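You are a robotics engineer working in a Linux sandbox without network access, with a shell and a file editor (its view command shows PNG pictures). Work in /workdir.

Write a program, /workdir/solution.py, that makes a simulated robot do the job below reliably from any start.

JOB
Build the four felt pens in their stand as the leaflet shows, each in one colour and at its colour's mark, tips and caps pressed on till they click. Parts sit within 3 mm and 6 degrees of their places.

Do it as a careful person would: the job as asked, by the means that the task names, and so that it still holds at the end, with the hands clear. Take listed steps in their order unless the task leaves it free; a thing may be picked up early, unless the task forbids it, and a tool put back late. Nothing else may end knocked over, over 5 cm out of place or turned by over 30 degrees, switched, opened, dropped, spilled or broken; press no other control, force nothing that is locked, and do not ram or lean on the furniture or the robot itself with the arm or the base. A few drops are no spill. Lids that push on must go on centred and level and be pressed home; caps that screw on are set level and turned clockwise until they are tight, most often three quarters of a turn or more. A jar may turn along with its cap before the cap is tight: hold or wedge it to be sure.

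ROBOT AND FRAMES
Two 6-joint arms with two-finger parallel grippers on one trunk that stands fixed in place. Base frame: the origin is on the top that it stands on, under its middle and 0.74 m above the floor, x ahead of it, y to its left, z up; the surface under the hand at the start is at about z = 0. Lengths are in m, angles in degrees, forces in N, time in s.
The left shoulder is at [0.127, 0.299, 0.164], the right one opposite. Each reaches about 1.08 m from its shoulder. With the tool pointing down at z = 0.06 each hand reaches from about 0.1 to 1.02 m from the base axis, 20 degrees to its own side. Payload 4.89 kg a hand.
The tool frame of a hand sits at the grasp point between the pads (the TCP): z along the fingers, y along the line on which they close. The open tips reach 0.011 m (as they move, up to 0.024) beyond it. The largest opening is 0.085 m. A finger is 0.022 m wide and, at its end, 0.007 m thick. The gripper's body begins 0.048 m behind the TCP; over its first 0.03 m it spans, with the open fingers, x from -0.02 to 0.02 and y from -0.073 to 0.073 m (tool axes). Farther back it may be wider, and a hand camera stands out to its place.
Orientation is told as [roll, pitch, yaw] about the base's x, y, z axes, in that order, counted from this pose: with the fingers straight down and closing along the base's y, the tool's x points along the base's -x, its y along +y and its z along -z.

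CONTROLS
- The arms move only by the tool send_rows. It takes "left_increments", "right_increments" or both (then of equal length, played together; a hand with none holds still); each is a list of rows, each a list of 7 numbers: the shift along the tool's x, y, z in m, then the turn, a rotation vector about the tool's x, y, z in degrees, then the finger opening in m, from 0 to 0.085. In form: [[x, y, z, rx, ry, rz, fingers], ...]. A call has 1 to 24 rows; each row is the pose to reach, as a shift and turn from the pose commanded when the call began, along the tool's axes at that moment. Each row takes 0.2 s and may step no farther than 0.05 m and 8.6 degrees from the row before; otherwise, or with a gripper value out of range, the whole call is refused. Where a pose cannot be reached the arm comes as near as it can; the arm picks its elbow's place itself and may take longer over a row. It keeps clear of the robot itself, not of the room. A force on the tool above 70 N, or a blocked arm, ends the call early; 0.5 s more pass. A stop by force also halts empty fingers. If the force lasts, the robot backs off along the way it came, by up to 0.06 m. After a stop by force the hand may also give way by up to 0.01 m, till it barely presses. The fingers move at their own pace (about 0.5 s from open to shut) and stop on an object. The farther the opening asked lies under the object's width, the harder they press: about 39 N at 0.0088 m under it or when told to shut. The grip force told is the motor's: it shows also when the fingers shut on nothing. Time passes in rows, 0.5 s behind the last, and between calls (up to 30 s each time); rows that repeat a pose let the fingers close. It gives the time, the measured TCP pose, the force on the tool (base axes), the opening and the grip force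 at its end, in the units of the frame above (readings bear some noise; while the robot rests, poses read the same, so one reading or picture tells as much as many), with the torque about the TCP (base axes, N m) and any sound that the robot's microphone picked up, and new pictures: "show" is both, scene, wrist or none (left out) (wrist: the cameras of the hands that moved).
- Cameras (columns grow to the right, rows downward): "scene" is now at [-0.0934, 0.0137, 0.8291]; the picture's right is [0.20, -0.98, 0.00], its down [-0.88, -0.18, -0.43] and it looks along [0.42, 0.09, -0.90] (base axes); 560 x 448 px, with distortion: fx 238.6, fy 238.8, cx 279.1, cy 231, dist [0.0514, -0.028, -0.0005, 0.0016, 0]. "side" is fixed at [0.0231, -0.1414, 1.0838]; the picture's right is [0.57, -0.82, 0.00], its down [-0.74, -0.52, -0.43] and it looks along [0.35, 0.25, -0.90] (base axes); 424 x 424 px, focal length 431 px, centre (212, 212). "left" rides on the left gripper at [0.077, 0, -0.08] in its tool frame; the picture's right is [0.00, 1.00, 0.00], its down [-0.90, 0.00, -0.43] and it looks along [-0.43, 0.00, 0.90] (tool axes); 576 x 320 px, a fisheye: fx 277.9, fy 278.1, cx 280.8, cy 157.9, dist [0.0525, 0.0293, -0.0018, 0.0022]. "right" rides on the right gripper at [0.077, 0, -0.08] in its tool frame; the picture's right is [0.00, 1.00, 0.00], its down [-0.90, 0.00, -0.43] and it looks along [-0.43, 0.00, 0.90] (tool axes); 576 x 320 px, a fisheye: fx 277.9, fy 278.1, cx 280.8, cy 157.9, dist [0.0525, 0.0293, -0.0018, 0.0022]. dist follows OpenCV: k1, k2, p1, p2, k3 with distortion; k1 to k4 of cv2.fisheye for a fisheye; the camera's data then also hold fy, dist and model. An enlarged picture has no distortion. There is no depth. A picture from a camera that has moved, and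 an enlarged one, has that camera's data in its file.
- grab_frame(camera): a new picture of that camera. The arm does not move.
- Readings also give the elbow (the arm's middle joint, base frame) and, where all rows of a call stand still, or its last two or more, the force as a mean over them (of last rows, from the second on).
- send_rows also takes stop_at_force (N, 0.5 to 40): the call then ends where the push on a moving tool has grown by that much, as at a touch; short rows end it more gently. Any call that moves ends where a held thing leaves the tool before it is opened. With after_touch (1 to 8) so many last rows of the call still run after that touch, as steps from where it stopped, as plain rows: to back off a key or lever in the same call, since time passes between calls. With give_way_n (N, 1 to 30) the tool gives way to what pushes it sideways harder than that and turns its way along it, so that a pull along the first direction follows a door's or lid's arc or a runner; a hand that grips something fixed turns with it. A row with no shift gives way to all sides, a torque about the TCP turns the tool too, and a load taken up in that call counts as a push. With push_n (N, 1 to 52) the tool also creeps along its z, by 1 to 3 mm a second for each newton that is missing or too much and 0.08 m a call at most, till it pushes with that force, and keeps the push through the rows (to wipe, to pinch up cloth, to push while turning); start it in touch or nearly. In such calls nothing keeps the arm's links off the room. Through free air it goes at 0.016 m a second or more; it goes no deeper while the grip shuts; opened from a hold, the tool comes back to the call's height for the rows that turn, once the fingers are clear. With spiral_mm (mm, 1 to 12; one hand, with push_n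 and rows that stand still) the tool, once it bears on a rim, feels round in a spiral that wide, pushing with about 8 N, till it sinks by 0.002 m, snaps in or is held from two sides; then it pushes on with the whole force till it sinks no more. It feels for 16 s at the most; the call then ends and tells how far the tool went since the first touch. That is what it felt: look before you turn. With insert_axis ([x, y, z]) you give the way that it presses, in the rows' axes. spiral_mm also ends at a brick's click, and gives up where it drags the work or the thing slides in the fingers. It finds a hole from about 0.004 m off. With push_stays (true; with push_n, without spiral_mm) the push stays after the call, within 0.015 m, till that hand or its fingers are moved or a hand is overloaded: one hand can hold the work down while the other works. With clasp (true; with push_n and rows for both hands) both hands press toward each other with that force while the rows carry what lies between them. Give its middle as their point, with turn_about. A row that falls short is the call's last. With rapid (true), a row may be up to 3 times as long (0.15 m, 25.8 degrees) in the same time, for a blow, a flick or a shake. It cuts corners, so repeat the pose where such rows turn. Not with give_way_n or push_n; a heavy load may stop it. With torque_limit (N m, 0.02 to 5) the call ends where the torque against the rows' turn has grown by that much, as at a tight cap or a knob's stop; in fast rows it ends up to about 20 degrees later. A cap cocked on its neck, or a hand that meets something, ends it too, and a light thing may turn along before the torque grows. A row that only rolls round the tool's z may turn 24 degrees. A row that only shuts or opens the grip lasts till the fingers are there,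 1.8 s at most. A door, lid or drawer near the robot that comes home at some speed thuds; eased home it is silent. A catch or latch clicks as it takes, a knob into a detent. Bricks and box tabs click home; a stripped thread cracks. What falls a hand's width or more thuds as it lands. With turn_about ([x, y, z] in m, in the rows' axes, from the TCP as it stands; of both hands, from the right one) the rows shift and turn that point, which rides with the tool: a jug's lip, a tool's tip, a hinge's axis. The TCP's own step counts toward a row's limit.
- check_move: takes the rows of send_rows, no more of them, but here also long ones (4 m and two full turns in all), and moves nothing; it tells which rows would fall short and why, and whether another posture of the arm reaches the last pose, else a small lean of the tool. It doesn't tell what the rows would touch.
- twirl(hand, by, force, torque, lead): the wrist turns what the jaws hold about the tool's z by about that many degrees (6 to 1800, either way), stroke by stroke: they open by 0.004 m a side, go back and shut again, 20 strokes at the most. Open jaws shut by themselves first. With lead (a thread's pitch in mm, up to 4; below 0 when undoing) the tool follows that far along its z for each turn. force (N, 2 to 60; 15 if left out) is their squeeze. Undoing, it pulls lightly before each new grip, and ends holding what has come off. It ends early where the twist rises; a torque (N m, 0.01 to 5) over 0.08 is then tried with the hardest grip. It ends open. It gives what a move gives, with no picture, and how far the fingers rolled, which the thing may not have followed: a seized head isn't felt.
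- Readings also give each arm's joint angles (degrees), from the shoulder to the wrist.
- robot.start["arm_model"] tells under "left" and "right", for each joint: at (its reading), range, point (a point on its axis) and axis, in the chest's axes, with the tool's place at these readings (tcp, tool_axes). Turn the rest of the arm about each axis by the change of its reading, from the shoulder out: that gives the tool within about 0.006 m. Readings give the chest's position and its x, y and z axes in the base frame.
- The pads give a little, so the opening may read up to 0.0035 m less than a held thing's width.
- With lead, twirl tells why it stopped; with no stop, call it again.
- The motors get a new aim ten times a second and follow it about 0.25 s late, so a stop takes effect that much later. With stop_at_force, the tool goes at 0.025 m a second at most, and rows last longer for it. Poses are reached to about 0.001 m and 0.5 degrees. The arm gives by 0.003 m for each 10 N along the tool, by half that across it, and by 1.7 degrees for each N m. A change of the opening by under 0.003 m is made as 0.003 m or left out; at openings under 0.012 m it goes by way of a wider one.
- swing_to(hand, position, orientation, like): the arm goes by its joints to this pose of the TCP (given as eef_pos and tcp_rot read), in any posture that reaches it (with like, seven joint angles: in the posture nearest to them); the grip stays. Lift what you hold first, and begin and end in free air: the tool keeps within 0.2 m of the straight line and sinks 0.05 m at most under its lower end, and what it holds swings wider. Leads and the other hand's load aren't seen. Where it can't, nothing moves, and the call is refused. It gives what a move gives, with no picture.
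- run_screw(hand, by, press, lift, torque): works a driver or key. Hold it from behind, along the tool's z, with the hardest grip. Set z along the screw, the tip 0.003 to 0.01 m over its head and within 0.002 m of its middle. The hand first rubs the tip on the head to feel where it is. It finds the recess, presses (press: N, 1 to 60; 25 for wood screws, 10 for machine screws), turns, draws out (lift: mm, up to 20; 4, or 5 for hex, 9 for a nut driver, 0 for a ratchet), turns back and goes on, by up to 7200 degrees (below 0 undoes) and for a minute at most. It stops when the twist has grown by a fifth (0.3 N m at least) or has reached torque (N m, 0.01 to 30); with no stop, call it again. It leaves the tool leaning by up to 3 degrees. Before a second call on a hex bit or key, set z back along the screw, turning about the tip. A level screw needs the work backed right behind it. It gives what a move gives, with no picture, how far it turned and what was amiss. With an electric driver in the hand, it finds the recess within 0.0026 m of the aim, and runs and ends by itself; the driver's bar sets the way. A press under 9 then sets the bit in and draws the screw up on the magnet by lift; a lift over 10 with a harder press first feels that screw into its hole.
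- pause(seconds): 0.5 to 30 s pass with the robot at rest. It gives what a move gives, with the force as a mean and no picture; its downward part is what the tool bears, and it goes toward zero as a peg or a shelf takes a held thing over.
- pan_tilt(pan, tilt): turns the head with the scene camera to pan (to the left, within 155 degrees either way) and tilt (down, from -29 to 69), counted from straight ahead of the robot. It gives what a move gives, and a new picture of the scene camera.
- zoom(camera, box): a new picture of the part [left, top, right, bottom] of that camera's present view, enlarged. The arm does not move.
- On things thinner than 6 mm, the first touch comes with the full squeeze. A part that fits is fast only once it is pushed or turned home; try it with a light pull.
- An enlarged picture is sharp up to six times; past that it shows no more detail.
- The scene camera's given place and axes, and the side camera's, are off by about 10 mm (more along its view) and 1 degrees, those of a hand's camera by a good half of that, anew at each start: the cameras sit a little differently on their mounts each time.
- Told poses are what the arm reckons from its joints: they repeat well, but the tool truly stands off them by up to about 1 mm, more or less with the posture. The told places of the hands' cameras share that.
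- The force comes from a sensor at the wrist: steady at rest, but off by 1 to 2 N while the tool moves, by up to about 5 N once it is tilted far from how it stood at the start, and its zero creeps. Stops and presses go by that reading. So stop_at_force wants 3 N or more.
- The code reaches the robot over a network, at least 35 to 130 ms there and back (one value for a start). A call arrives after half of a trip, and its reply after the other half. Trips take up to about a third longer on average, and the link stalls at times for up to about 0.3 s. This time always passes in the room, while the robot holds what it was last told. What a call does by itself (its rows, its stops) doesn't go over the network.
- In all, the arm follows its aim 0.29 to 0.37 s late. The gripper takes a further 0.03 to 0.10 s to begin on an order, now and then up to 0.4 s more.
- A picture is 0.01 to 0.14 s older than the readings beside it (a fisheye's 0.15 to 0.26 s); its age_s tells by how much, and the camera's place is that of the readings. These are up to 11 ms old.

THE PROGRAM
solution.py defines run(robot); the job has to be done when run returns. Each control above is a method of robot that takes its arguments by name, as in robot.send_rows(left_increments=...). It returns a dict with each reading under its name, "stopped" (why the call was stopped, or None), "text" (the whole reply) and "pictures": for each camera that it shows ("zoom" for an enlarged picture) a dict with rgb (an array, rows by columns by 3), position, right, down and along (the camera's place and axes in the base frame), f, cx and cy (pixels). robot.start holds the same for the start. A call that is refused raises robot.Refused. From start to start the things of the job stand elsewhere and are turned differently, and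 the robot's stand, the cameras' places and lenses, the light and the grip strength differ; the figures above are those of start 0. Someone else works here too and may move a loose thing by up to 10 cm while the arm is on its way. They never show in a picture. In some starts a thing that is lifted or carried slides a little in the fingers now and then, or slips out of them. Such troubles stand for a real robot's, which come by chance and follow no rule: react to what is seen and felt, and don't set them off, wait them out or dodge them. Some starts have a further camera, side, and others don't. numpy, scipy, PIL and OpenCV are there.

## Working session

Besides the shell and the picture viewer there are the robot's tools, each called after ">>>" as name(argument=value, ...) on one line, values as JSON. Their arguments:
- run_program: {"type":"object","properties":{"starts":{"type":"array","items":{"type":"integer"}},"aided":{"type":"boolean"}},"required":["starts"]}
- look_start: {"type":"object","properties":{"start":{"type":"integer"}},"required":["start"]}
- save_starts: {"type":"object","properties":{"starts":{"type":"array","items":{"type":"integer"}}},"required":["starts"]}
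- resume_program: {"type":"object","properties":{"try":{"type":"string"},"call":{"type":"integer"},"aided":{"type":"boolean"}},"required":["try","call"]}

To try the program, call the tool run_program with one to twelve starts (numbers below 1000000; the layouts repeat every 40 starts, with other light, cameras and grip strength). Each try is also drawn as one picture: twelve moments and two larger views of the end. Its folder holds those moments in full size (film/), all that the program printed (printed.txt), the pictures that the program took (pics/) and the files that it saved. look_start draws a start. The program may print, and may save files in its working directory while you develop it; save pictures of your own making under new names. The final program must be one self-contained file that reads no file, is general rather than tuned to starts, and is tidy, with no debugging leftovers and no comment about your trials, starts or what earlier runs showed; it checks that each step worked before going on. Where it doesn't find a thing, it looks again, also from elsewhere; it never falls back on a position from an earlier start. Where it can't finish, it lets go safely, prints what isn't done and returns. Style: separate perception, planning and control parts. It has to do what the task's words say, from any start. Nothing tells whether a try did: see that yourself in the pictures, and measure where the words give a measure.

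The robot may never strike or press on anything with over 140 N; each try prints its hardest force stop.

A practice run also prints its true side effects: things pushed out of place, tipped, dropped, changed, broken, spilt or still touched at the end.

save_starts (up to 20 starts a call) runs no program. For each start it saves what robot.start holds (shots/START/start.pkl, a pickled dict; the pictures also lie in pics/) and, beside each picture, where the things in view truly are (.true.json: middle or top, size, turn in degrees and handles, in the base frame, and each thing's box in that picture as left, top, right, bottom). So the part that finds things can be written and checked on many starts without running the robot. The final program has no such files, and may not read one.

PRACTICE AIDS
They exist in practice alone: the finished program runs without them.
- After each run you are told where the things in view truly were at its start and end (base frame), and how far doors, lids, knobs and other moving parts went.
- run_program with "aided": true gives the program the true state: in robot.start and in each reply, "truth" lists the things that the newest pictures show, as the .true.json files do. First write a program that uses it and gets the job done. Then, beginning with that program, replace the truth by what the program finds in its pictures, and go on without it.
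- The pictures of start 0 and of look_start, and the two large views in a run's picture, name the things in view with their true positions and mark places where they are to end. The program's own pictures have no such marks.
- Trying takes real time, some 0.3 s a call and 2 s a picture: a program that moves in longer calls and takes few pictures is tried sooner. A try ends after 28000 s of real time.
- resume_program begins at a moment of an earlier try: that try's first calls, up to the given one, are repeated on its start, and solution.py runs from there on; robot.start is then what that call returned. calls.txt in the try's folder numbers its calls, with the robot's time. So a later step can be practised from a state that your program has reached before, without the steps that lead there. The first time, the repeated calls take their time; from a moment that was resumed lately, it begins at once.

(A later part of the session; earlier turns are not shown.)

```bash
cd /workdir && cat src/30_perception.py
```

```text
# ======================================================================================
# Perception
# ======================================================================================

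TABLE_AREA = np.array([[-0.1, -0.75], [0.72, 0.85]])  # corners of the area that is mapped
MAP_CELL = 2 * MM
LEAST_TRUST = 0.45


def camera_frame(picture):
    """Where the robot reckons that a picture was taken from."""
    axes = np.array([picture["right"], picture["down"], picture["along"]]).T
    return pose(Rotation.from_matrix(axes).as_matrix(), picture["position"])


class HandCamera:
    """A wrist camera: its fisheye lens, and how it really sits on its mount."""

    def __init__(self, picture):
        self.focal = np.array([picture["f"], picture.get("fy", picture["f"])])
        self.centre = np.array([picture["cx"], picture["cy"]])
        self.distortion = np.array(picture.get("dist", np.zeros(4)))[:4]
        self.size = np.array(picture["rgb"].shape[1::-1])
        self.correction = np.eye(4)
        self.balance = np.ones(3, np.float32)

    def box_around(self, points):
        """The box to enlarge so as to show these points, given in the camera's axes."""
        off_axis = np.arctan2(norm(points[:, :2]), points[:, 2])[:, None]
        bent = off_axis * (1 + off_axis ** [2, 4, 6, 8] @ self.distortion[:, None])
        pixels = self.centre + self.focal * bent * unit(points[:, :2])
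        middle = np.clip((pixels.min(0) + pixels.max(0)) / 2, 20, self.size - 20)
        half = np.clip(np.ptp(pixels, axis=0).max() / 2, 45, 150)
        half = np.minimum(half, np.minimum(middle, self.size - middle))
        return [int(round(value)) for value in (*(middle - half), *(middle + half))]

    def set_balance(self, views):
        """Takes the colour cast from pictures that show mostly the grey table."""
        pixels = np.vstack([view.raw[::6, ::6].reshape(-1, 3) for view in views]) + 1.0
        dull = pixels[np.ptp(pixels, axis=1) < 0.3 * pixels.max(1)]
        if len(dull) > 0.1 * len(pixels):
            cast = np.median(dull / dull.mean(1, keepdims=True), axis=0)
            self.balance = (1 / cast).astype(np.float32)


class View:
    """An enlarged picture of a hand camera; `fingers` are the solids that block its sight."""

    def __init__(self, picture, camera, fingers=()):
        self.picture, self.camera, self.fingers = picture, camera, list(fingers)
        self.raw = np.asarray(picture["rgb"], np.float32)
        self.rgb = cv2.GaussianBlur(self.raw * camera.balance, (0, 0), 0.7)
        self.told = camera_frame(picture)
        self.frame = self.told @ camera.correction
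        self.eye = self.frame[:3, 3]
        self.focal, self.centre = picture["f"], np.array([picture["cx"], picture["cy"]]) - 0.5
        self.size = np.array(self.raw.shape[1::-1])

    def renewed(self):
        """The same picture under the camera's present calibration."""
        return View(self.picture, self.camera, self.fingers)

    def project(self, points, frame=None):
        inner = local(self.frame if frame is None else frame, points)
        return self.centre + self.focal * inner[..., :2] / np.maximum(inner[..., 2:], MM)

    def rays(self, pixels):
        inner = np.c_[(pixels - self.centre) / self.focal, np.ones(len(pixels))]
        return inner @ self.frame[:3, :3].T

    def pixel_size(self, point):
        return max(local(self.frame, point)[2], 0.02) / self.focal

    def frames(self, points, border=3):
        pixels = self.project(points)
        return ((pixels >= border) & (pixels < self.size - 1 - border)).all(-1)

    def sees(self, points, screens=()):
        seen = self.frames(points)
        for solid in (*self.fingers, *screens):
            seen &= ~solid.hides(self.eye, points)
        return seen

    def sample(self, image, points):
        """The image's values where a two-dimensional array of points appears."""
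        pixels = self.project(points).astype(np.float32)
        return cv2.remap(image, pixels, None, cv2.INTER_LINEAR, borderMode=cv2.BORDER_REPLICATE)

    @cached_property
    def likeness(self):
        """For each material, how much each pixel looks like it, from 0 to 1."""
        hue, saturation, value = cv2.split(cv2.cvtColor(self.rgb, cv2.COLOR_RGB2HSV))

        def tinted(middle, spread, dullest):
            off = np.abs((hue - middle + 180) % 360 - 180)
            return (ramp(off, spread + 6, spread) * ramp(saturation, dullest, dullest + 0.15)
                    * ramp(value, 15, 30))

        coloured = tinted(355, 14, 0.3) + tinted(130, 45, 0.18) + tinted(226, 18, 0.25)
        window = int(self.focal * 0.035 / max(self.eye[2], 0.1)) | 1
        dark = ramp(value / (fill_gaps(cv2.blur(value, (5, 5)), window) + 1), 0.75, 0.55)
        yellow = self.rgb[..., :2].mean(2) - self.rgb[..., 2]
        glare = ramp(self.raw[..., :2].min(2), 240, 250)
        return {"plastic": fill_gaps(np.maximum(coloured, dark), window // 8 | 1),
                "wood": np.maximum(ramp(yellow, 18, 40) * tinted(44, 24, 0.05), 0.8 * glare),
                "paper": self.rgb.min(2) / 255}

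    @cached_property
    def shades(self):
        """The picture on a scale that makes edges in the dark count as much as bright ones."""
        return np.sqrt(self.rgb + 10)


def fill_gaps(image, width):
    return cv2.morphologyEx(image, cv2.MORPH_CLOSE, np.ones((width, width), np.uint8))


def find_edges(view, points, tangents, reach):
    """Looks across an outline for the picture's edges.

    Returns for each point the direction across, how far that way the edge lies and how clear
    it is, from 0 to 1.
    """
    across = unit(np.cross(points - view.eye, tangents))
    step = max(view.pixel_size(points.mean(0)) / 2, reach / 30)
    count = int(reach / step) + 4
    offsets = np.arange(-count, count + 1) * step
    lines = points[:, None] + offsets[:, None] * across[:, None]
    colours = sum(view.sample(view.rgb, lines + k * step * tangents[:, None]) for k in (-3, 0, 3))
    shades = np.sqrt(colours / 3 + 10)
    contrast, offsets = norm(shades[:, 4:] - shades[:, :-4]), offsets[3:-3]
    before, here, after = contrast[:, :-2], contrast[:, 1:-1], contrast[:, 2:]
    peaks = (here >= before) & (here > after) & (here > 0.25)
    best = np.argmax(peaks * np.sqrt(here) * np.exp(-0.7 * (offsets / reach) ** 2), axis=1)
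    pick = np.arange(len(points)), best
    strength = peaks[pick] * ramp(here[pick], 0.2, 0.7)
    slope = norm(colours[:, 4:] - colours[:, :-4])
    before, here, after = slope[:, :-2][pick], slope[:, 1:-1][pick], slope[:, 2:][pick]
    between = np.clip(0.5 * (after - before) / np.maximum(2 * here - before - after, 1e-3), -1, 1)
    return across, offsets[best] + between * step, strength


def measure_outline(thing, views, reach, screens):
    """For each view that shows a thing: rows of (point, direction across, miss, found, pixel)."""
    for view in views:
        points, tangents = thing.outline(local(thing.frame, view.eye))
        points, tangents = apply(thing.frame, points), tangents @ thing.frame[:3, :3].T
        seen = view.sees(points, screens)
        if seen.sum() >= 10:
            points, pixel = points[seen], view.pixel_size(points[seen].mean(0))
            edges = find_edges(view, points, tangents[seen], max(reach, 2 * pixel))
            yield np.column_stack([points, *edges, np.full(len(points), pixel)])


def robust_step(slopes, miss, found, pixel, span, stiffness, change):
    """The further change that best explains the misses, with little heed to stray ones."""
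    step = np.zeros_like(change)
    for share in (1, 0.5, 0.3, 0.2, 0.2):
        left = (miss - slopes @ step) / np.maximum(share * span, 0.6 * pixel)
        weighted = slopes.T * found / (1 + left ** 2) ** 2 / (1.5 * pixel) ** 2
        step = np.linalg.solve(weighted @ slopes + stiffness, weighted @ miss - stiffness @ change)
    return step


def outline_support(thing, views, screens):
    """The share of a thing's visible outline that lies on edges; each view may be a bit off."""
    borne_out = [np.zeros(1)]
    for rows in measure_outline(thing, views, 0.6 * MM, screens):
        across, (miss, found, pixel) = rows[:, 3:6], rows[:, 6:].T
        shift = robust_step(across, miss, found, pixel, 0.6 * MM, np.eye(3) / (0.3 * MM) ** 2,
                            np.zeros(3))
        borne_out.append(found * (abs(miss - across @ shift) < np.maximum(0.3 * MM, 0.9 * pixel)))
    return float(np.concatenate(borne_out).mean())


def fit_outline(thing, views, slack, reach=2 * MM, screens=(), about=None):
    """Moves a thing till its outline lies on the edges in the views.

    slack tells how far it may be off: three shifts in mm and three turns in degrees, along
    the axes of the frame `about` (else the base's axes at the thing's middle). Returns the
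    moved thing and the support for it, from 0 to 1.
    """
    about = pose(np.eye(3), thing.middle) if about is None else about
    axes, pivot, start = about[:3, :3], about[:3, 3], thing.frame
    stiffness = np.diag((np.array(slack) * np.repeat([MM, DEG], 3)) ** -2.0)
    change = np.zeros(6)
    for span in (reach, *np.geomspace(reach, 0.5 * MM, 4)):
        rows = np.vstack([np.zeros((0, 9)), *measure_outline(thing, views, span, screens)])
        if len(rows) < 20:
            return thing, 0.0
        levers, across = rows[:, :3] - pivot - axes @ change[:3], rows[:, 3:6]
        slopes = np.c_[across @ axes, np.cross(levers, across) @ axes]
        change += robust_step(slopes, *rows[:, 6:].T, span, stiffness, change)
        frame = shifted(turned(start, turn(axes @ change[3:]), pivot), axes @ change[:3])
        thing = replace(thing, frame=frame)
    return thing, outline_support(thing, views, screens)


def top_map(views, material, height):
    """What the views show of a material on a level plane: (map, seen cells, their points)."""
    rays = [(view.eye, view.rays(view.size * [[0, 0], [0, 1], [1, 0], [1, 1]])) for view in views]
    corners = np.vstack([eye + ray * eye[2] / np.maximum(-ray[:, 2:], 0.1) for eye, ray in rays])
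    area = np.clip([corners.min(0)[:2], corners.max(0)[:2]], *TABLE_AREA)
    ticks = [np.arange(low - 0.01, high + 0.01, MAP_CELL) for low, high in area.T]
    x, y = np.meshgrid(*ticks, indexing="ij")
    points = np.stack([x, y, np.full_like(x, height)], -1)
    seen = [view.frames(points) for view in views]
    total = sum(mask * view.sample(view.likeness[material], points)
                for mask, view in zip(seen, views))
    count = sum(seen)
    return (total / np.maximum(count, 1)).astype(np.float32), count > 0, points


def match_pattern(image, points, pattern, yaws, radius):
    """The best place and yaw of a pattern on a top map, as (frame, contrast)."""
    ticks = np.arange(-int(radius / MAP_CELL), int(radius / MAP_CELL) + 1) * MAP_CELL
    x, y = np.meshgrid(ticks, ticks, indexing="ij")
    best, frame = -np.inf, None
    for yaw in yaws:
        weights = pattern(x * np.cos(yaw) + y * np.sin(yaw), y * np.cos(yaw) - x * np.sin(yaw))
        plus, minus = np.maximum(weights, 0), np.maximum(-weights, 0)
        kernel = (plus / plus.sum() - minus / minus.sum()).astype(np.float32)
        scores = cv2.filter2D(image, -1, kernel, borderType=cv2.BORDER_REPLICATE)
        cell = np.unravel_index(scores.argmax(), scores.shape)
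        if scores[cell] > best:
            best, frame = scores[cell], pose(turn(yaw * UP), points[cell] * [1, 1, 0])
    return frame, float(best)


def find_blocks(kind, views, known=()):
    """Searches the views for wooden blocks of a kind, other than the known ones."""
    wood, seen, points = top_map(views, "wood", kind.size[2])
    wood[~seen] = 0.5
    yaws = np.arange(0, 360 if kind is Stand else 180, 4) * DEG
    known = list(known)
    for _ in range(5):
        for block in known:
            wood[block.solids[0].distance(points * [1, 1, 0]) < 4 * MM] = 0
        frame, contrast = match_pattern(wood, points, kind.pattern, yaws, 0.15)
        if contrast < 0.4:
            return
        block = kind(frame)
        known.append(block)
        camera = min(views, key=lambda view: norm(view.eye - block.middle)).camera
        own_views = [view for view in views if view.camera is camera]
        for reach in (8 * MM, 3 * MM):
            block, support = fit_outline(block, own_views, (8, 8, 8, 0.2, 0.2, 4), reach)
        rim = apply(block.frame, block.outline(UP)[0])
        if support * np.mean(np.any([view.frames(rim) for view in views], axis=0)) > 0.4:
            yield block


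def find_stand(views):
    return next(find_blocks(Stand, views), None)


def find_holders(views, stand):
    """The rack and the board, which look alike but for their height; None if not seen."""
    blocks = sorted(itertools.islice(find_blocks(Board, views, [stand]), 2),
                    key=lambda block: block.middle[2])
    rise, rack = Rack.size[2] - Board.size[2], None
    if len(blocks) == 2 or (blocks and blocks[0].frame[2, 3] > rise / 2):
        rack = Rack(shifted(blocks.pop().frame, -rise * UP))
    return rack, blocks[0] if blocks else None


def find_leaflet(views):
    """Finds the sheet by its lower edge; it stands beyond the work, facing the robot."""
    paper, seen, points = top_map(views, "paper", 0.0)
    table = np.median(paper[seen])
    white = ramp(paper, 1.1 * table, 1.3 * table) * (1 - top_map(views, "wood", 0.0)[0])
    white = np.where(seen & (points[..., 0] > 0.33), white, 0).astype(np.float32)
    frame, contrast = match_pattern(white, points, Leaflet.pattern, np.arange(-40, 41, 2) * DEG,
                                    0.23)
    return Leaflet(frame) if contrast > 0.3 else None


def read_marks(stand, views):
    """The number of the hole at each colour's mark."""
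    spots = stand.marks[:, None] + np.linspace(-10, 10, 5)[:, None] * MM * stand.frame[:3, 0]
    seen = sum((view.sample(view.rgb, spots) * view.frames(spots)[..., None]).sum(1)
               for view in views)
    tints = np.c_[seen / seen.sum(1, keepdims=True), np.zeros(4)]
    return dict(zip(COLOURS, linear_sum_assignment(tints.T, maximize=True)[1]))


def face_board(board, views, parts):
    """Turns the board end for end if what seemed to be its holes are its pegs."""
    def evidence(option):
        brightness = [view.sample(view.likeness["paper"], option.holes[None])[0][
            view.frames(option.holes)] for view in views]
        standing = sum(norm(spots - part.at(0)).min() < 12 * MM for part in parts
                       for shape, spots in ((CAP, option.pegs), (TIP, option.holes))
                       if part.shape is shape and part.upright)
        return standing - np.mean(np.concatenate([[0.5], *brightness]))

    return max(board, Board(turned(board.frame, turn(np.pi * UP), board.middle)), key=evidence)


def calibrate(camera, views):
    """Finds how a camera sits on its hand from views of the stand taken from several sides.

    Returns the stand, or None if the views do not agree on one place for it.
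    """
    sightings = [(view, find_stand([view])) for view in views]
    sightings = [(view, stand) for view, stand in sightings if stand]
    if len(sightings) < max(3, len(views) - 1):
        return None
    spots = np.vstack([Stand.row(Stand.pitch, y) for y in (Stand.hole_y, Stand.mark_y)])
    first = sightings[0][1].frame

    def unpack(values):
        return (pose(turn(values[3:6]), values[:3]),
                first @ pose(turn(values[9:]), values[6:9]))

    def misses(values):
        correction, frame = unpack(values)
        pixels = [view.project(apply(frame, spots), view.told @ correction)
                  - view.project(apply(stand.frame, spots)) for view, stand in sightings]
        level = frame[2, :2] / (0.1 * DEG)
        return np.r_[np.ravel(pixels), values[:3] / 0.02, values[3:6] / (2 * DEG), level]

    solution = least_squares(misses, np.zeros(12), x_scale=MM)
    if np.sqrt(np.mean(solution.fun ** 2)) > 1.2:
        return None
    camera.correction, frame = unpack(solution.x)
    return Stand(frame)


def is_supported(shape, middles, axes, blocks, slack=3 * MM):
    """For many poses of a part: whether it stands on something or lies with both halves on it."""
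    heights = np.linspace(0, shape.length, 11)
    under = unit(axes * axes[:, 2:] - UP)[:, None] * shape.radius_at(heights)[:, None]
    belly = middles[:, None] + (heights - shape.length / 2)[:, None] * axes[:, None] + under
    gaps = belly[..., 2] - ground_height(belly, blocks, -2 * MM)
    reach = belly[..., 2] - ground_height(belly, blocks, 3 * MM)
    halves = np.sort([reach[:, :6].min(1), reach[:, 5:].min(1)], axis=0)
    return (gaps.min(1) > -slack) & (np.where(np.abs(axes[:, 2]) > 0.95, *halves) < slack)


def contour_match(shape, middles, axes, view):
    """For many poses of a part: how much of its rough contour lies near edges of the picture."""
    sight = unit(middles - view.eye)
    side = unit(np.cross(sight, axes))
    ahead, steep = np.cross(side, sight), np.abs((sight * axes).sum(1))[:, None]
    flank = np.sqrt(1 - np.minimum(steep ** 2, 1)) * shape.length / 9
    marks = [(middles + (height - shape.length / 2) * axes + sign * shape.radius_at(height) * side,
              sign * side * flank)
             for height in np.linspace(0.06, 0.9, 9) * shape.length for sign in (-1, 1)]
    for (sign, radius), angle in itertools.product(zip((-1, 1), shape.radii[[2, -3]]),
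                                                   np.arange(18, 180, 36) * DEG):
        across, out = np.cos(angle) * side, sign * np.sin(angle) * ahead
        marks.append((middles + sign * shape.length / 2 * axes + radius * (across + steep * out),
                      radius * (steep * across + out)))
    points, normals = (np.stack(half, 1) for half in zip(*marks))
    inner, outer = (points + sign * 1.5 * MM * unit(normals) for sign in (-1, 1))
    contrast = norm(view.sample(view.shades, inner) - view.sample(view.shades, outer))
    evidence = ramp(contrast, 0.5, 3.5) * (0.3 + 0.7 * view.sample(view.likeness["plastic"], inner))
    return (evidence * norm(normals)).sum(1) / norm(normals).sum(1)


def rough_scores(shape, middles, axes, views):
    """How well many poses of a part match the views that show them."""
    spine = middles[:, None] + np.linspace(-0.35, 0.2, 4)[:, None] * shape.length * axes[:, None]
    total, count = np.zeros(len(middles)), np.full(len(middles), 0.1)
    for view in views:
        shown = view.frames(spine).all(1) & view.sees(middles)
        filled = shown & (view.sample(view.likeness["plastic"], spine).mean(1) > 0.7)
        if filled.any():
            total[filled] += contour_match(shape, middles[filled], axes[filled], view)
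        count += shown
    return total / count


def loose_guesses(shape, views, blocks, count):
    """The most promising distinct poses of parts of this shape outside their holders."""
    level = heading(np.arange(0, 360, 10) * DEG)
    leaning = np.vstack([unit(level + slope * UP) for slope in (-0.58, 0.58)])
    tops = (0, *(block.size[2] for block in blocks))
    rests = [(top + shape.radius, level) for top in tops]
    rests += [(top + shape.length / 2, np.array([UP, -UP])) for top in tops if shape.mouth is not None]
    rests.append((0.02, leaning))
    found = [np.zeros((0, 7))]
    for height, directions in rests:
        plastic, _, points = top_map(views, "plastic", height)
        cells = points[cv2.erode(plastic, np.ones((2, 2), np.uint8)) > 0.7]
        cells = cells[(height - ground_height(cells, blocks, 4 * MM) < shape.length / 2 + MM)
                      & (height > ground_height(cells, blocks, -4 * MM))]
        for batch in np.array_split(cells, len(cells) // 400 + 1):
            middles = np.repeat(batch, len(directions), axis=0)
            axes = np.tile(directions, (len(batch), 1))
            keep = is_supported(shape, middles, axes, blocks)
            if keep.any():
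                scores = rough_scores(shape, middles[keep], axes[keep], views)
                found.append(np.c_[scores, middles[keep], axes[keep]][scores > 0.4])
    found, guesses = np.vstack(found), []
    while len(found) and len(guesses) < count:
        middle, axis = found[found[:, 0].argmax(), 1:].reshape(2, 3)
        guesses.append(Part(shape, "", pose(swing(UP, axis), middle - axis * shape.length / 2)))
        found = found[(norm(found[:, 1:4] - middle) > 0.4 * shape.length)
                      | (found[:, 4:] @ axis < -0.5)]
    return guesses


def surface_samples(part, view, screens):
    """Points on the coloured surface of a part that face the camera."""
    points, normals = part.shape.surface
    points, normals = apply(part.frame, points), normals @ part.frame[:3, :3].T
    return points[((unit(view.eye - points) * normals).sum(1) > 0.4) & view.sees(points, screens)]


def read_colour(part, views, screens):
    """The name of a part's colour, and the share of its surface that looks like plastic."""
    samples = [np.zeros((0, 4))]
    for view in views:
        points = surface_samples(part, view, screens)[None]
        if points.size:
            samples.append(np.c_[view.sample(view.rgb, points)[0],
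                                 view.sample(view.likeness["plastic"], points)[0]])
    samples = np.vstack(samples)
    if len(samples) < 8:
        return "", 0.0
    return name_colour(np.median(samples[:, :3], axis=0)), float(samples[:, 3].mean())


def name_colour(rgb):
    red, green, blue = rgb / (rgb.sum() + 1)
    leads = (red - max(green, blue) - 0.17, green - max(red, blue) - 0.025,
             blue - max(red, green) - 0.045, 0)
    return COLOURS[int(np.argmax(leads))]


def refine_part(part, views, blocks, others=()):
    """Fits a resting part to the views; returns it, coloured, and a trust from 0 to 1."""
    screens = [block.solids[0] for block in blocks] + list(others)
    if part.upright:
        slack = (3, 3, 1, 1, 1, 1)
    else:
        slack = (3, 3, 2, 8, 8, 8) if len(views) > 1 else (3, 3, 0.3, 1, 1, 8)
    part, support = fit_outline(part, views, slack, 2 * MM, screens)
    colour, plastic = read_colour(part, views, screens)
    rests = part.upright or is_supported(part.shape, part.middle[None], part.axis[None], blocks)[0]
    trust = support * ramp(plastic, 0.2, 0.7) * (1 if rests else 0.85)
    return replace(part, colour=colour), float(trust)


def fit_held(part, view, tool):
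    """Finds a part in the fingers, where it may have slid; returns it and the trust in that."""
    about = pose(tool[:3, :3], apply(tool, 0.018 * UP))
    best = part, 0.0
    for x, z, tilt in sorted(itertools.product((0, -4, 4), (0, 4, -4, 8, 12), (0, -10, 10)),
                             key=lambda slide: norm(np.array(slide) * [2, 1, 0.6])):
        frame = turned(part.frame, turn(tilt * DEG * tool[:3, 1]), about[:3, 3])
        guess = replace(part, frame=shifted(frame, tool[:3, :3] @ [x, 0, z] * MM))
        found, support = fit_outline(guess, [view], (1, 1, 2, 0.7, 3, 0.7), 2.5 * MM, about=about)
        if support > best[1] + 0.05:
            best = found, support
        if support > 0.7:
            break
    return best


def find_clip(cap, view):
    """The direction of an upright cap's clip, seen from straight above, or None."""
    angles = np.arange(360) * DEG
    radii = CAP.radius + np.linspace(0.35, 0.75, 4)[:, None, None] * CAP.clip
    ring = view.sample(view.shades, cap.at(0.9 * CAP.length) + radii * heading(angles)).mean(0)

    def mean_over(first, last):
        return np.mean([np.roll(ring, -k, axis=0) for k in range(first, last + 1)], axis=0)

    here, before, after = mean_over(-9, 9), mean_over(-19, -11), mean_over(11, 19)
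    scores = norm(here - before) + norm(here - after) - norm(before - after)
    return angles[scores.argmax()] if scores.max() > 2 else None


def find_parts(shapes, views, blocks, known=()):
    """Searches the views for parts that lie about or stand in a holder, the surest first.

    `known` are solids of things that are not to be taken for such parts.
    """
    guesses = [part for block in blocks for part in block.slots if part.shape in shapes]
    for shape in shapes:
        guesses += loose_guesses(shape, views, blocks, 20)
    guesses = [part for part in guesses if all(solid.distance(part.middle) > 0 for solid in known)]
    parts = []
    for part, trust in sorted((refine_part(part, views, blocks) for part in guesses),
                              key=lambda result: -result[1]):
        if trust > LEAST_TRUST and not any(part.overlaps(other) for other, _ in parts):
            parts.append((part, trust))
    return parts
```

```bash
cd /workdir && cat src/40_planning.py src/50_control.py
```

```text
# ======================================================================================
# Planning
# ======================================================================================

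ROW_SHIFT, ROW_TURN = 0.045, 8 * DEG  # the most that one row of a move may do
HOVER = 22 * MM  # the gap at which a hand stops to look before it goes down
FINGER_GAP = 1.2 * MM  # the least room between a finger and what it passes
YAWS = np.arange(0, 360, 15) * DEG


class World:
    """What is known of the things on the table."""

    def __init__(self):
        self.stand = self.rack = self.board = self.leaflet = None
        self.holes = {}  # colour: number of its hole in the stand
        self.loose = {}  # (shape, colour): the part, where it was last seen
        self.built = {colour: [] for colour in COLOURS}  # colour: the shapes fitted so far

    @property
    def blocks(self):
        return [block for block in (self.stand, self.rack, self.board) if block]

    def seated(self, shape, colour):
        return self.stand.seated(shape, colour, self.holes[colour])

    def pens(self, but=None):
        """The pens in the stand as solids, as far as they are built."""
        return [solid for colour, shapes in self.built.items() if colour != but
                for shape in shapes if shape is not CORE
                for solid in self.seated(shape, colour).solids]

    def solids(self, but=None):
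        """All that is in the way, except one pen (by colour) or one part (by shape and colour)."""
        things = [*self.blocks, self.leaflet] + [p for key, p in self.loose.items() if key != but]
        return FIXTURES + self.pens(but) + [s for thing in things if thing for s in thing.solids]


class Space:
    """The free space of one arm among some solids."""

    def __init__(self, base, solids):
        self.base, self.solids = base, solids
        self.centres = np.array([solid.centre for solid in solids])
        self.extents = np.array([solid.extent for solid in solids])

    def room(self, points, radii, enough=0.02):
        """The least gap between balls about these points and the solids, up to `enough`."""
        middle = points.mean(0)
        spread = (norm(points - middle) + radii).max()
        near = np.flatnonzero(norm(self.centres - middle) - self.extents - spread < enough)
        return min([enough] + [(self.solids[k].distance(points) - radii).min() for k in near
                               if self.solids[k].distance(middle) - spread < enough])

    def part_room(self, part, enough=0.02):
        return min(self.room(rod.spine(5 * MM), rod.radius, enough) for rod in part.solids)

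    def clearance(self, frame, opening):
        """The least room around the arm and hand; below zero if the pose cannot be taken."""
        posture = Posture.holding(self.base, frame)
        points, rooms = hand_skin(round(opening, 3))
        points = apply(frame, points)
        if posture.ease < 0 or (points[:, 2] - rooms).min() < -MM:
            return -1.0
        arm = np.vstack([posture.wrist_points, posture.upper_rods[3].spine(0.04)])
        shoulder = posture.upper_rods[1].spine(0.03)
        return min(self.room(points[rooms == 0], 0), self.room(points[rooms > 0], rooms[rooms > 0]),
                   self.room(arm, 0.055), arm[:, 2].min() - 0.06, self.room(shoulder, 0.065))

    def way_down(self, frame, opening, height):
        """The least room on the way straight down to a frame from this far above it."""
        least = np.inf
        for lift in (0, *np.arange(height, 0, -0.025)):
            least = min(least, self.clearance(shifted(frame, lift * UP), opening))
            if least < 0:
                break
        return least

    def strain(self, frame, room):
        """A cost for a pose that is tight for the hand or for the arm."""
        ease = Posture.holding(self.base, frame).ease
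        return 2 * ramp(room, 4 * MM, 0) + 0.3 * ramp(room, 0.02, 0) + ramp(ease, 0.04, 0)

    def route(self, start, goal, opening, load=None):
        """The lowest free way up and across to above a goal, as rows, or None."""
        def is_free(frame):
            return (self.clearance(frame, opening) > 6 * MM
                    and (not load or self.part_room(moved(load, frame)) > 10 * MM))

        for lift in (0, 0.02, 0.04, 0.07, 0.1, 0.14, 0.2):
            height = max(start[2, 3], goal[2, 3]) + lift
            first, last = (shifted(frame, (height - frame[2, 3]) * UP) for frame in (start, goal))
            if all(map(is_free, sweep(self.base, first, last, 0.025))):
                return straight(start, first) + sweep(self.base, first, last)
        return None


def eased(frame_at, row_shift):
    """Rows along a path, given as a function from 0 to 1, that start and end gently."""
    count = 1
    while True:
        shares = np.linspace(0, 1, count + 1)
        frames = [frame_at(share) for share in shares - 0.07 * np.sin(2 * np.pi * shares)]
        excess = max(max(norm(b[:3, 3] - a[:3, 3]) / row_shift,
                         norm(turn_vector(b[:3, :3] @ a[:3, :3].T)) / ROW_TURN)
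                     for a, b in zip(frames, frames[1:]))
        if excess <= 1 and count > 1:
            return frames[1:]
        count = max(int(count * excess), count) + 1


def straight(start, goal, row_shift=ROW_SHIFT):
    """Rows along the straight line from one tool frame to another."""
    shift, spin = goal[:3, 3] - start[:3, 3], turn_vector(goal[:3, :3] @ start[:3, :3].T)
    return eased(lambda share: pose(turn(share * spin) @ start[:3, :3],
                                    start[:3, 3] + share * shift), row_shift)


def sweep(base, start, goal, row_shift=ROW_SHIFT):
    """Rows from one tool frame to another along which the joints turn steadily."""
    first, last = (Posture.holding(base, frame).values for frame in (start, goal))
    return eased(lambda share: Posture(base, first + share * (last - first)).frame, row_shift)


def viewpoints(base, present, target, offset):
    """Tool frames that aim the hand's camera at a target from about this offset, best first."""
    aim = swing(-UP, -unit(offset))
    roll = Posture.holding(base, present).roll
    for stretch in (1, 1.2, 1.5):
        axes = [aim @ turn(yaw * UP) @ turn([0, CAMERA_GAZE, 0]) @ FINGERS_DOWN for yaw in YAWS[::2]]
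        frames = [pose(each, target + stretch * offset - each @ CAMERA_PLACE) for each in axes]
        postures = [Posture.holding(base, frame) for frame in frames]
        costs = [abs(each.roll - roll) + 2 * ramp(each.ease, 0.04, 0) for each in postures]
        yield from (frames[k] for k in np.argsort(costs))


def camera_pose(eye, yaw, lean):
    """The tool frame with its camera at `eye`, leaning and turned from looking straight down."""
    axes = turn(yaw * UP) @ turn([0, CAMERA_GAZE - lean, 0]) @ FINGERS_DOWN
    return pose(axes, eye - axes @ CAMERA_PLACE)


def calibration_poses(stand):
    """Tool frames that show the stand from many sides and in several parts of the picture."""
    for yaw, lean, distance, aside in ((0, 0, 0.33, 0.11), (0, 0, 0.33, -0.11), (0, -22, 0.3, 0),
                                       (0, 30, 0.27, 0), (70, 5, 0.3, 0.08), (-70, 5, 0.3, -0.08)):
        offset = turn(yaw * DEG * UP) @ turn([0, -lean * DEG, 0]) @ [0, aside, distance]
        yield camera_pose(stand.middle + offset, yaw * DEG, lean * DEG)


@dataclass(frozen=True, eq=False)
class Grasp:
    """A way to take a part: the tool's frame, and the part as it then sits in that frame."""

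    frame: np.ndarray
    held: Part
    width: float
    opening: float
    cost: float

    @property
    def lift(self):
        """How far over the grasp the fingers are clear of the part and it of its holder."""
        part = moved(self.held, self.frame)
        highest = max(part.top[2], part.at(0)[2]) + part.shape.radius * norm(part.axis[:2])
        return HOVER + highest - lowest_fingertip(self.frame)


def lowest_fingertip(frame):
    return apply(frame, fingertip(0) * UP)[2] - PAD_HALF_WIDTH * abs(frame[2, 0])


def side_hold(slant, depth):
    """A part's frame in the tool, with its foot where it meets the pads, and the pads' length on it.

    The part's axis slants from the tool's -z; the pads' corner reaches `depth` beyond it.
    """
    sign = 1 if slant >= 0 else -1
    axis = np.array([-np.sin(slant), 0, -np.cos(slant)])
    belly = sign * np.array([-np.cos(slant), 0, np.sin(slant)])
    corner = np.array([np.copysign(PAD_HALF_WIDTH, belly[0]), 0, fingertip(0)])
    line = corner - depth * belly + np.arange(-30, 30, 0.25)[:, None] * MM * axis
    chord = line[(np.abs(line[:, 0]) <= PAD_HALF_WIDTH) & (line[:, 2] <= fingertip(0))]
    across = np.array([0.0, 1.0, 0.0])
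    return pose(np.c_[np.cross(across, axis), across, axis], chord[0]), norm(chord[-1] - chord[0])


def side_grasps(part, to_fit):
    """Grasps across a part's waist: those that can fit it, or those that can lay it down."""
    shape, axis = part.shape, part.axis
    if part.upright:
        axis, depth, closings = np.sign(axis[2]) * UP, PAD_HALF_WIDTH, heading(YAWS)
    else:
        depth = min(shape.radius - 1.3 * MM, 7 * MM)
        closings = [sign * unit(np.cross(UP, axis)) for sign in (-1, 1)]
    slants = ({0: 0, 20: 0.3, -20: 0.5, 45: 0.6, 55: 1, -45: 1.2, 35: 1.3, 65: 1.6, -60: 1.8}
              if to_fit else {s * a: abs(a - 90) / 40 for s in (-1, 1) for a in (50, 70, 90, 110, 130)})
    for slant, cost in slants.items():
        hold, chord = side_hold(slant * DEG, depth)
        best = shape.grip[0] if to_fit else shape.waist.mean() - chord / 2
        for entry in best + np.array([0] if part.upright else range(-24, 25, 3)) * MM:
            contact = min(entry + chord, shape.waist[1]) - max(entry, shape.waist[0])
            if contact < 5 * MM or (to_fit and entry < shape.grip[1]):
                continue
            held = replace(part, frame=shifted(hold, -entry * hold[:3, 2]))
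            for closing in closings:
                frame = pose(np.c_[np.cross(closing, axis), closing, axis],
                             part.at(entry) - entry * axis) @ inverse(held.frame)
                if -frame[2, 2] > np.cos(57 * DEG):
                    yield Grasp(frame, held, 2 * shape.radius, 2 * (shape.radius + shape.clip),
                                cost + 2 * abs(entry - best) / np.ptp(shape.waist))


def end_grasps(part):
    """Grasps of a lying cap by its two ends."""
    if part.shape is CAP and abs(part.axis[2]) < 0.2:
        for sign, x in itertools.product((-1, 1), (0, -5 * MM, 5 * MM)):
            closing = sign * unit(part.axis * [1, 1, 0])
            axes = np.c_[np.cross(closing, -UP), closing, -UP]
            frame = pose(axes, part.middle - axes @ [x, 0, fingertip(CAP.length) - 6 * MM])
            yield Grasp(frame, moved(part, inverse(frame)), CAP.length, CAP.length + 2 * MM,
                        1.5 + 100 * abs(x))


def free_grasps(space, grasps):
    """Those of the grasps that have room, each with its fingers opened to suit, best first."""
    waiting = []
    for grasp in sorted(grasps, key=lambda each: each.cost):
        while waiting and waiting[0].cost < grasp.cost:
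            yield waiting.pop(0)
        room = space.way_down(grasp.frame, grasp.opening, grasp.lift)
        if room > 2 * FINGER_GAP:
            waiting.append(replace(grasp, opening=grasp.opening + min(room, 12 * MM),
                                   cost=grasp.cost + space.strain(grasp.frame, room / 2)))
            waiting.sort(key=lambda each: each.cost)
    yield from waiting


def entry_depth(shape):
    """How far a part goes down from where it first meets its place till it is seated."""
    rim = {BARREL: Stand.hole_depth, CAP: TIPPED.length}.get(shape, BARREL.length)
    return rim - shape.seat


def release_opening(shape):
    return 2 * (shape.radius + shape.clip) + 10 * MM


def finger_stop(frame, shape, seat):
    """How far over its seat a part has to be let go, so that the fingers clear the barrel."""
    rim = seat.at(entry_depth(shape))[2]
    return max(rim + 2 * MM - lowest_fingertip(frame), 0) if shape is CORE else 0


def fittings(space, held, seat):
    """Tool frames in which a held part would sit in its seat, best first."""
    found = []
    for yaw in YAWS:
        frame = pose(turn(yaw * UP), seat.at(0)) @ inverse(held.frame)
        stop = finger_stop(frame, held.shape, seat)
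        room = space.way_down(shifted(frame, stop * UP), release_opening(held.shape),
                              entry_depth(held.shape) + HOVER - stop)
        if room > 3 * MM:
            posture = Posture.holding(space.base, frame)
            found.append((space.strain(frame, room) + 0.1 * abs(posture.roll), frame))
    return [frame for _, frame in sorted(found, key=lambda entry: entry[0])]


def direct_grasps(part, seat, space, seat_space):
    """Grasps with which a part can be taken where it is and put into its seat."""
    fits = {}
    for grasp in free_grasps(space, side_grasps(part, to_fit=True)):
        key = grasp.held.frame.round(4).tobytes()
        if key not in fits:
            fits[key] = bool(fittings(seat_space, grasp.held, seat))
        if fits[key]:
            yield grasp


def layings(space, held, present):
    """Tool frames that lay a held part on a free spot of the table, handy for a direct grasp."""
    down = np.cross(held.axis, [0, 1, 0] if abs(held.axis[1]) < 0.5 else [1, 0, 0])
    down = unit(down * np.sign(down[2]))
    grip = pose(np.c_[down, np.cross(held.axis, down), held.axis], held.middle)
    spots = [np.array([x, y, held.shape.radius])
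             for x in np.arange(0.14, 0.47, 0.02) for y in np.arange(-0.5, 0.51, 0.02)]
    costs = [norm(spot - present[:3, 3]) - 12 * space.room(spot[None], held.shape.length / 2, 0.04)
             for spot in spots]
    roll = Posture.holding(space.base, present).roll
    for spot in (spots[k] for k in np.argsort(costs)[:200]):
        found = []
        for axis in heading(YAWS[::2]):
            frame = pose(np.c_[-UP, np.cross(axis, -UP), axis], spot) @ inverse(grip)
            if (space.part_room(moved(held, frame)) > 0.015
                    and space.way_down(frame, laying_opening(held), 0.04) > 4 * MM):
                options = [g for g in side_grasps(moved(held, frame), to_fit=True) if g.cost < 0.7]
                follow = next(free_grasps(space, options), None)
                if follow and follow.cost < 1.3:
                    twist = abs(Posture.holding(space.base, frame).roll - roll)
                    found.append((follow.cost + space.strain(frame, 1) + 0.1 * twist, frame))
        yield from (frame for _, frame in sorted(found, key=lambda entry: entry[0])[:2])


def laying_opening(held):
    return release_opening(held.shape) if abs(held.axis[1]) < 0.5 else held.shape.length + 0.012


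def rolls(space, part):
    """Strokes of the shut fingers over a lying part that roll it into the open, best first.

    Each is the tool frame at the first touch and the shift from there.
    """
    found = []
    along, waist = unit(part.axis * [1, 1, 0]), part.at(part.shape.waist.mean())
    before = space.room(waist[None], 0, 0.035)
    for sign, flip, behind, slide in itertools.product(
            (-1, 1), (-1, 1), np.array([17, 13, 10, 7, 5]) * MM, np.array([0, -4, 4]) * MM):
        way, travel = sign * np.cross(UP, along), behind - 2 * MM
        axes = np.c_[flip * way, np.cross(-UP, flip * way), -UP]
        touch = waist + slide * along + (PAD_HALF_WIDTH - behind) * way + part.shape.radius * UP
        frame = pose(axes, touch + fingertip(0) * UP)
        rolled = replace(part, frame=shifted(part.frame, travel * way))
        gain = space.room(waist[None] + travel * way, 0, 0.035) - before
        if (gain > MM and space.part_room(rolled) > min(space.part_room(part), 0) - MM
                and all(space.way_down(shifted(frame, k * travel * way), 0, HOVER) > FINGER_GAP
                        for k in (0, 2))):
            found.append((0.1 * abs(slide) - gain, frame, 2 * travel * way))
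    return [stroke for _, *stroke in sorted(found, key=lambda entry: entry[0])]


def upright_grips(space, tip_point, yaws, opening, twist=0.0):
    """Upright tool frames with the fingertips at a point and room to twist, best first."""
    found = []
    for yaw in yaws:
        frame = pose(turn(yaw * UP) @ FINGERS_DOWN, tip_point + fingertip(0) * UP)
        roll = Posture.holding(space.base, frame).roll
        room = min(space.way_down(turned(frame, turn(angle * UP), tip_point), opening, 0.04)
                   for angle in np.linspace(0, twist, int(abs(twist) / 0.5) + 2))
        if room > 3 * MM and abs(roll - twist) < 170 * DEG:
            found.append((space.strain(frame, room) + 0.1 * abs(roll - twist / 2), frame))
    return [frame for _, frame in sorted(found, key=lambda entry: entry[0])]


# ======================================================================================
# Control
# ======================================================================================

ROWS_PER_CALL = 20
FEELING_HEIGHT = 0.1  # fingers that go down below this height do so slowly, minding the force
TOUCH_FORCE, BUMP_FORCE, PRESS_FORCE = 4, 9, 52


class Setback(Exception):
    """A step did not go as planned, so the job has to look again and try anew."""


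class Arm:
    """One arm: its readings, the pose it was last told, and the part in its fingers."""

    def __init__(self, robot, side):
        self.robot, self.side, self.reading = robot, side, robot.start
        self.base = np.add(robot.start["arm_model"][side]["point"][0], robot.start["chest position"])
        picture = robot.start["pictures"].get(side) or robot.grab_frame(camera=side)["pictures"][side]
        self.camera = HandCamera(picture)
        self.mount = inverse(self.frame) @ camera_frame(picture)
        self.aim, self.opening = self.frame, WIDE_OPEN
        self.load = None  # in the tool's frame

    @property
    def frame(self):
        turns = Rotation.from_euler("xyz", self.reading[self.side + "_tcp_rot"], degrees=True)
        return pose(turns.as_matrix() @ FINGERS_DOWN, self.reading[self.side + "_eef_pos"])

    @property
    def force(self):
        return np.array(self.reading[self.side + "_force"])

    @property
    def width(self):
        return self.reading[self.side + "_grip_width"]

    def call(self, control, **arguments):
        try:
            reply = getattr(self.robot, control)(**arguments)
        except self.robot.Refused as refusal:
            raise Setback(f"a call was refused ({refusal})") from refusal
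        self.reading = {**self.reading, **reply}
        return reply

    def rows(self, frames):
        """The argument that tells these tool frames, counted from the pose told last."""
        rows, last = [], np.zeros(3)
        for frame in frames:
            change = inverse(self.aim) @ frame
            spin = turn_vector(change[:3, :3])
            last = min(spin, spin - 2 * np.pi * unit(spin), key=lambda each: norm(each - last))
            rows.append([float(value) for value in (*change[:3, 3], *last / DEG, self.opening)])
        return {self.side + "_increments": rows}

    def can_follow(self, frames):
        picks = np.unique(np.linspace(0, len(frames) - 1, 24).round().astype(int))
        try:
            reply = self.robot.check_move(**self.rows([frames[k] for k in picks]))
        except self.robot.Refused:
            return False
        return "fall short" not in reply["text"]

    def follow(self, frames, **options):
        """Moves through tool frames; tells whether it came to the end."""
        for first in range(0, len(frames), ROWS_PER_CALL):
            batch = frames[first:first + ROWS_PER_CALL]
            reply = self.call("send_rows", **self.rows(batch), **options)
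            if reply["stopped"] or "out of reach" in reply["text"]:
                self.settle()
                return False
            self.aim = batch[-1]
        return True

    def settle(self):
        """Lets the arm come to rest and counts further moves from where it then is."""
        self.call("pause", seconds=0.5)
        self.aim = self.frame

    def feel(self, goal, force=TOUCH_FORCE, pace=2.5 * MM):
        """Goes slowly in a straight line; tells whether it came there without a touch."""
        return self.follow(straight(self.aim, goal, pace), stop_at_force=force)

    def rise(self, height):
        """Goes straight up, at first slowly."""
        clear = shifted(self.aim, min(height, 0.02) * UP)
        rows = straight(self.aim, clear, 8 * MM) + straight(clear, shifted(self.aim, height * UP))
        if not self.follow(rows):
            raise Setback("the hand was stopped on its way up")

    def set_fingers(self, opening):
        self.opening = opening
        self.follow([self.aim] * 2)

    def travel(self, space, goals, opening=None):
        """Goes to the first of the goals that it can get to; returns its number, or None."""
        opening = self.opening if opening is None else opening
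        widest = max(opening, self.width)
        for number, goal in enumerate(goals):
            rows = space.clearance(goal, max(opening, 0.02)) > 0 and space.route(
                self.aim, goal, widest, self.load)
            drop = rows[-1][2, 3] - goal[2, 3] if rows else 0
            if (not rows or space.way_down(goal, opening, drop) < 0
                    or not self.can_follow(rows + straight(rows[-1], goal))):
                continue
            self.opening = opening
            careful = np.clip(FEELING_HEIGHT - lowest_fingertip(goal), 0, drop)
            careful *= careful >= MM
            if not (self.follow(rows + straight(rows[-1], shifted(goal, careful * UP)))
                    and (careful < MM or self.feel(goal, BUMP_FORCE, 7 * MM))):
                raise Setback("the hand was stopped on its way")
            return number
        return None

    def look(self, points):
        """An enlarged picture of these points."""
        self.settle()
        box = self.camera.box_around(local(self.aim @ self.mount @ self.camera.correction, points))
        picture = self.call("zoom", camera=self.side, box=box)["pictures"]["zoom"]
        return View(picture, self.camera, finger_boxes(self.aim, self.width + MM))

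    def press(self, floor):
        """Pushes down step by step till a click is heard, and takes the push off again.

        It gives up at the greatest force or when the TCP has come down to `floor`.
        """
        start, unloaded = self.frame, self.force[2]
        clicked = False
        for _ in range(30):
            drift = np.clip((self.frame - start)[:3, 3] * [1, 1, 0], -MM, MM)
            self.follow([shifted(self.aim, -0.5 * drift - 1.5 * MM * UP)] * 2)
            clicked = any(word in self.reading["text"] for word in ("snap", "click"))
            if clicked or self.force[2] - unloaded > PRESS_FORCE or self.frame[2, 3] < floor:
                break
        self.follow(straight(self.aim, pose(start[:3, :3], self.frame[:3, 3]), 3 * MM))
        return clicked or "snap" in self.reading["text"]
```

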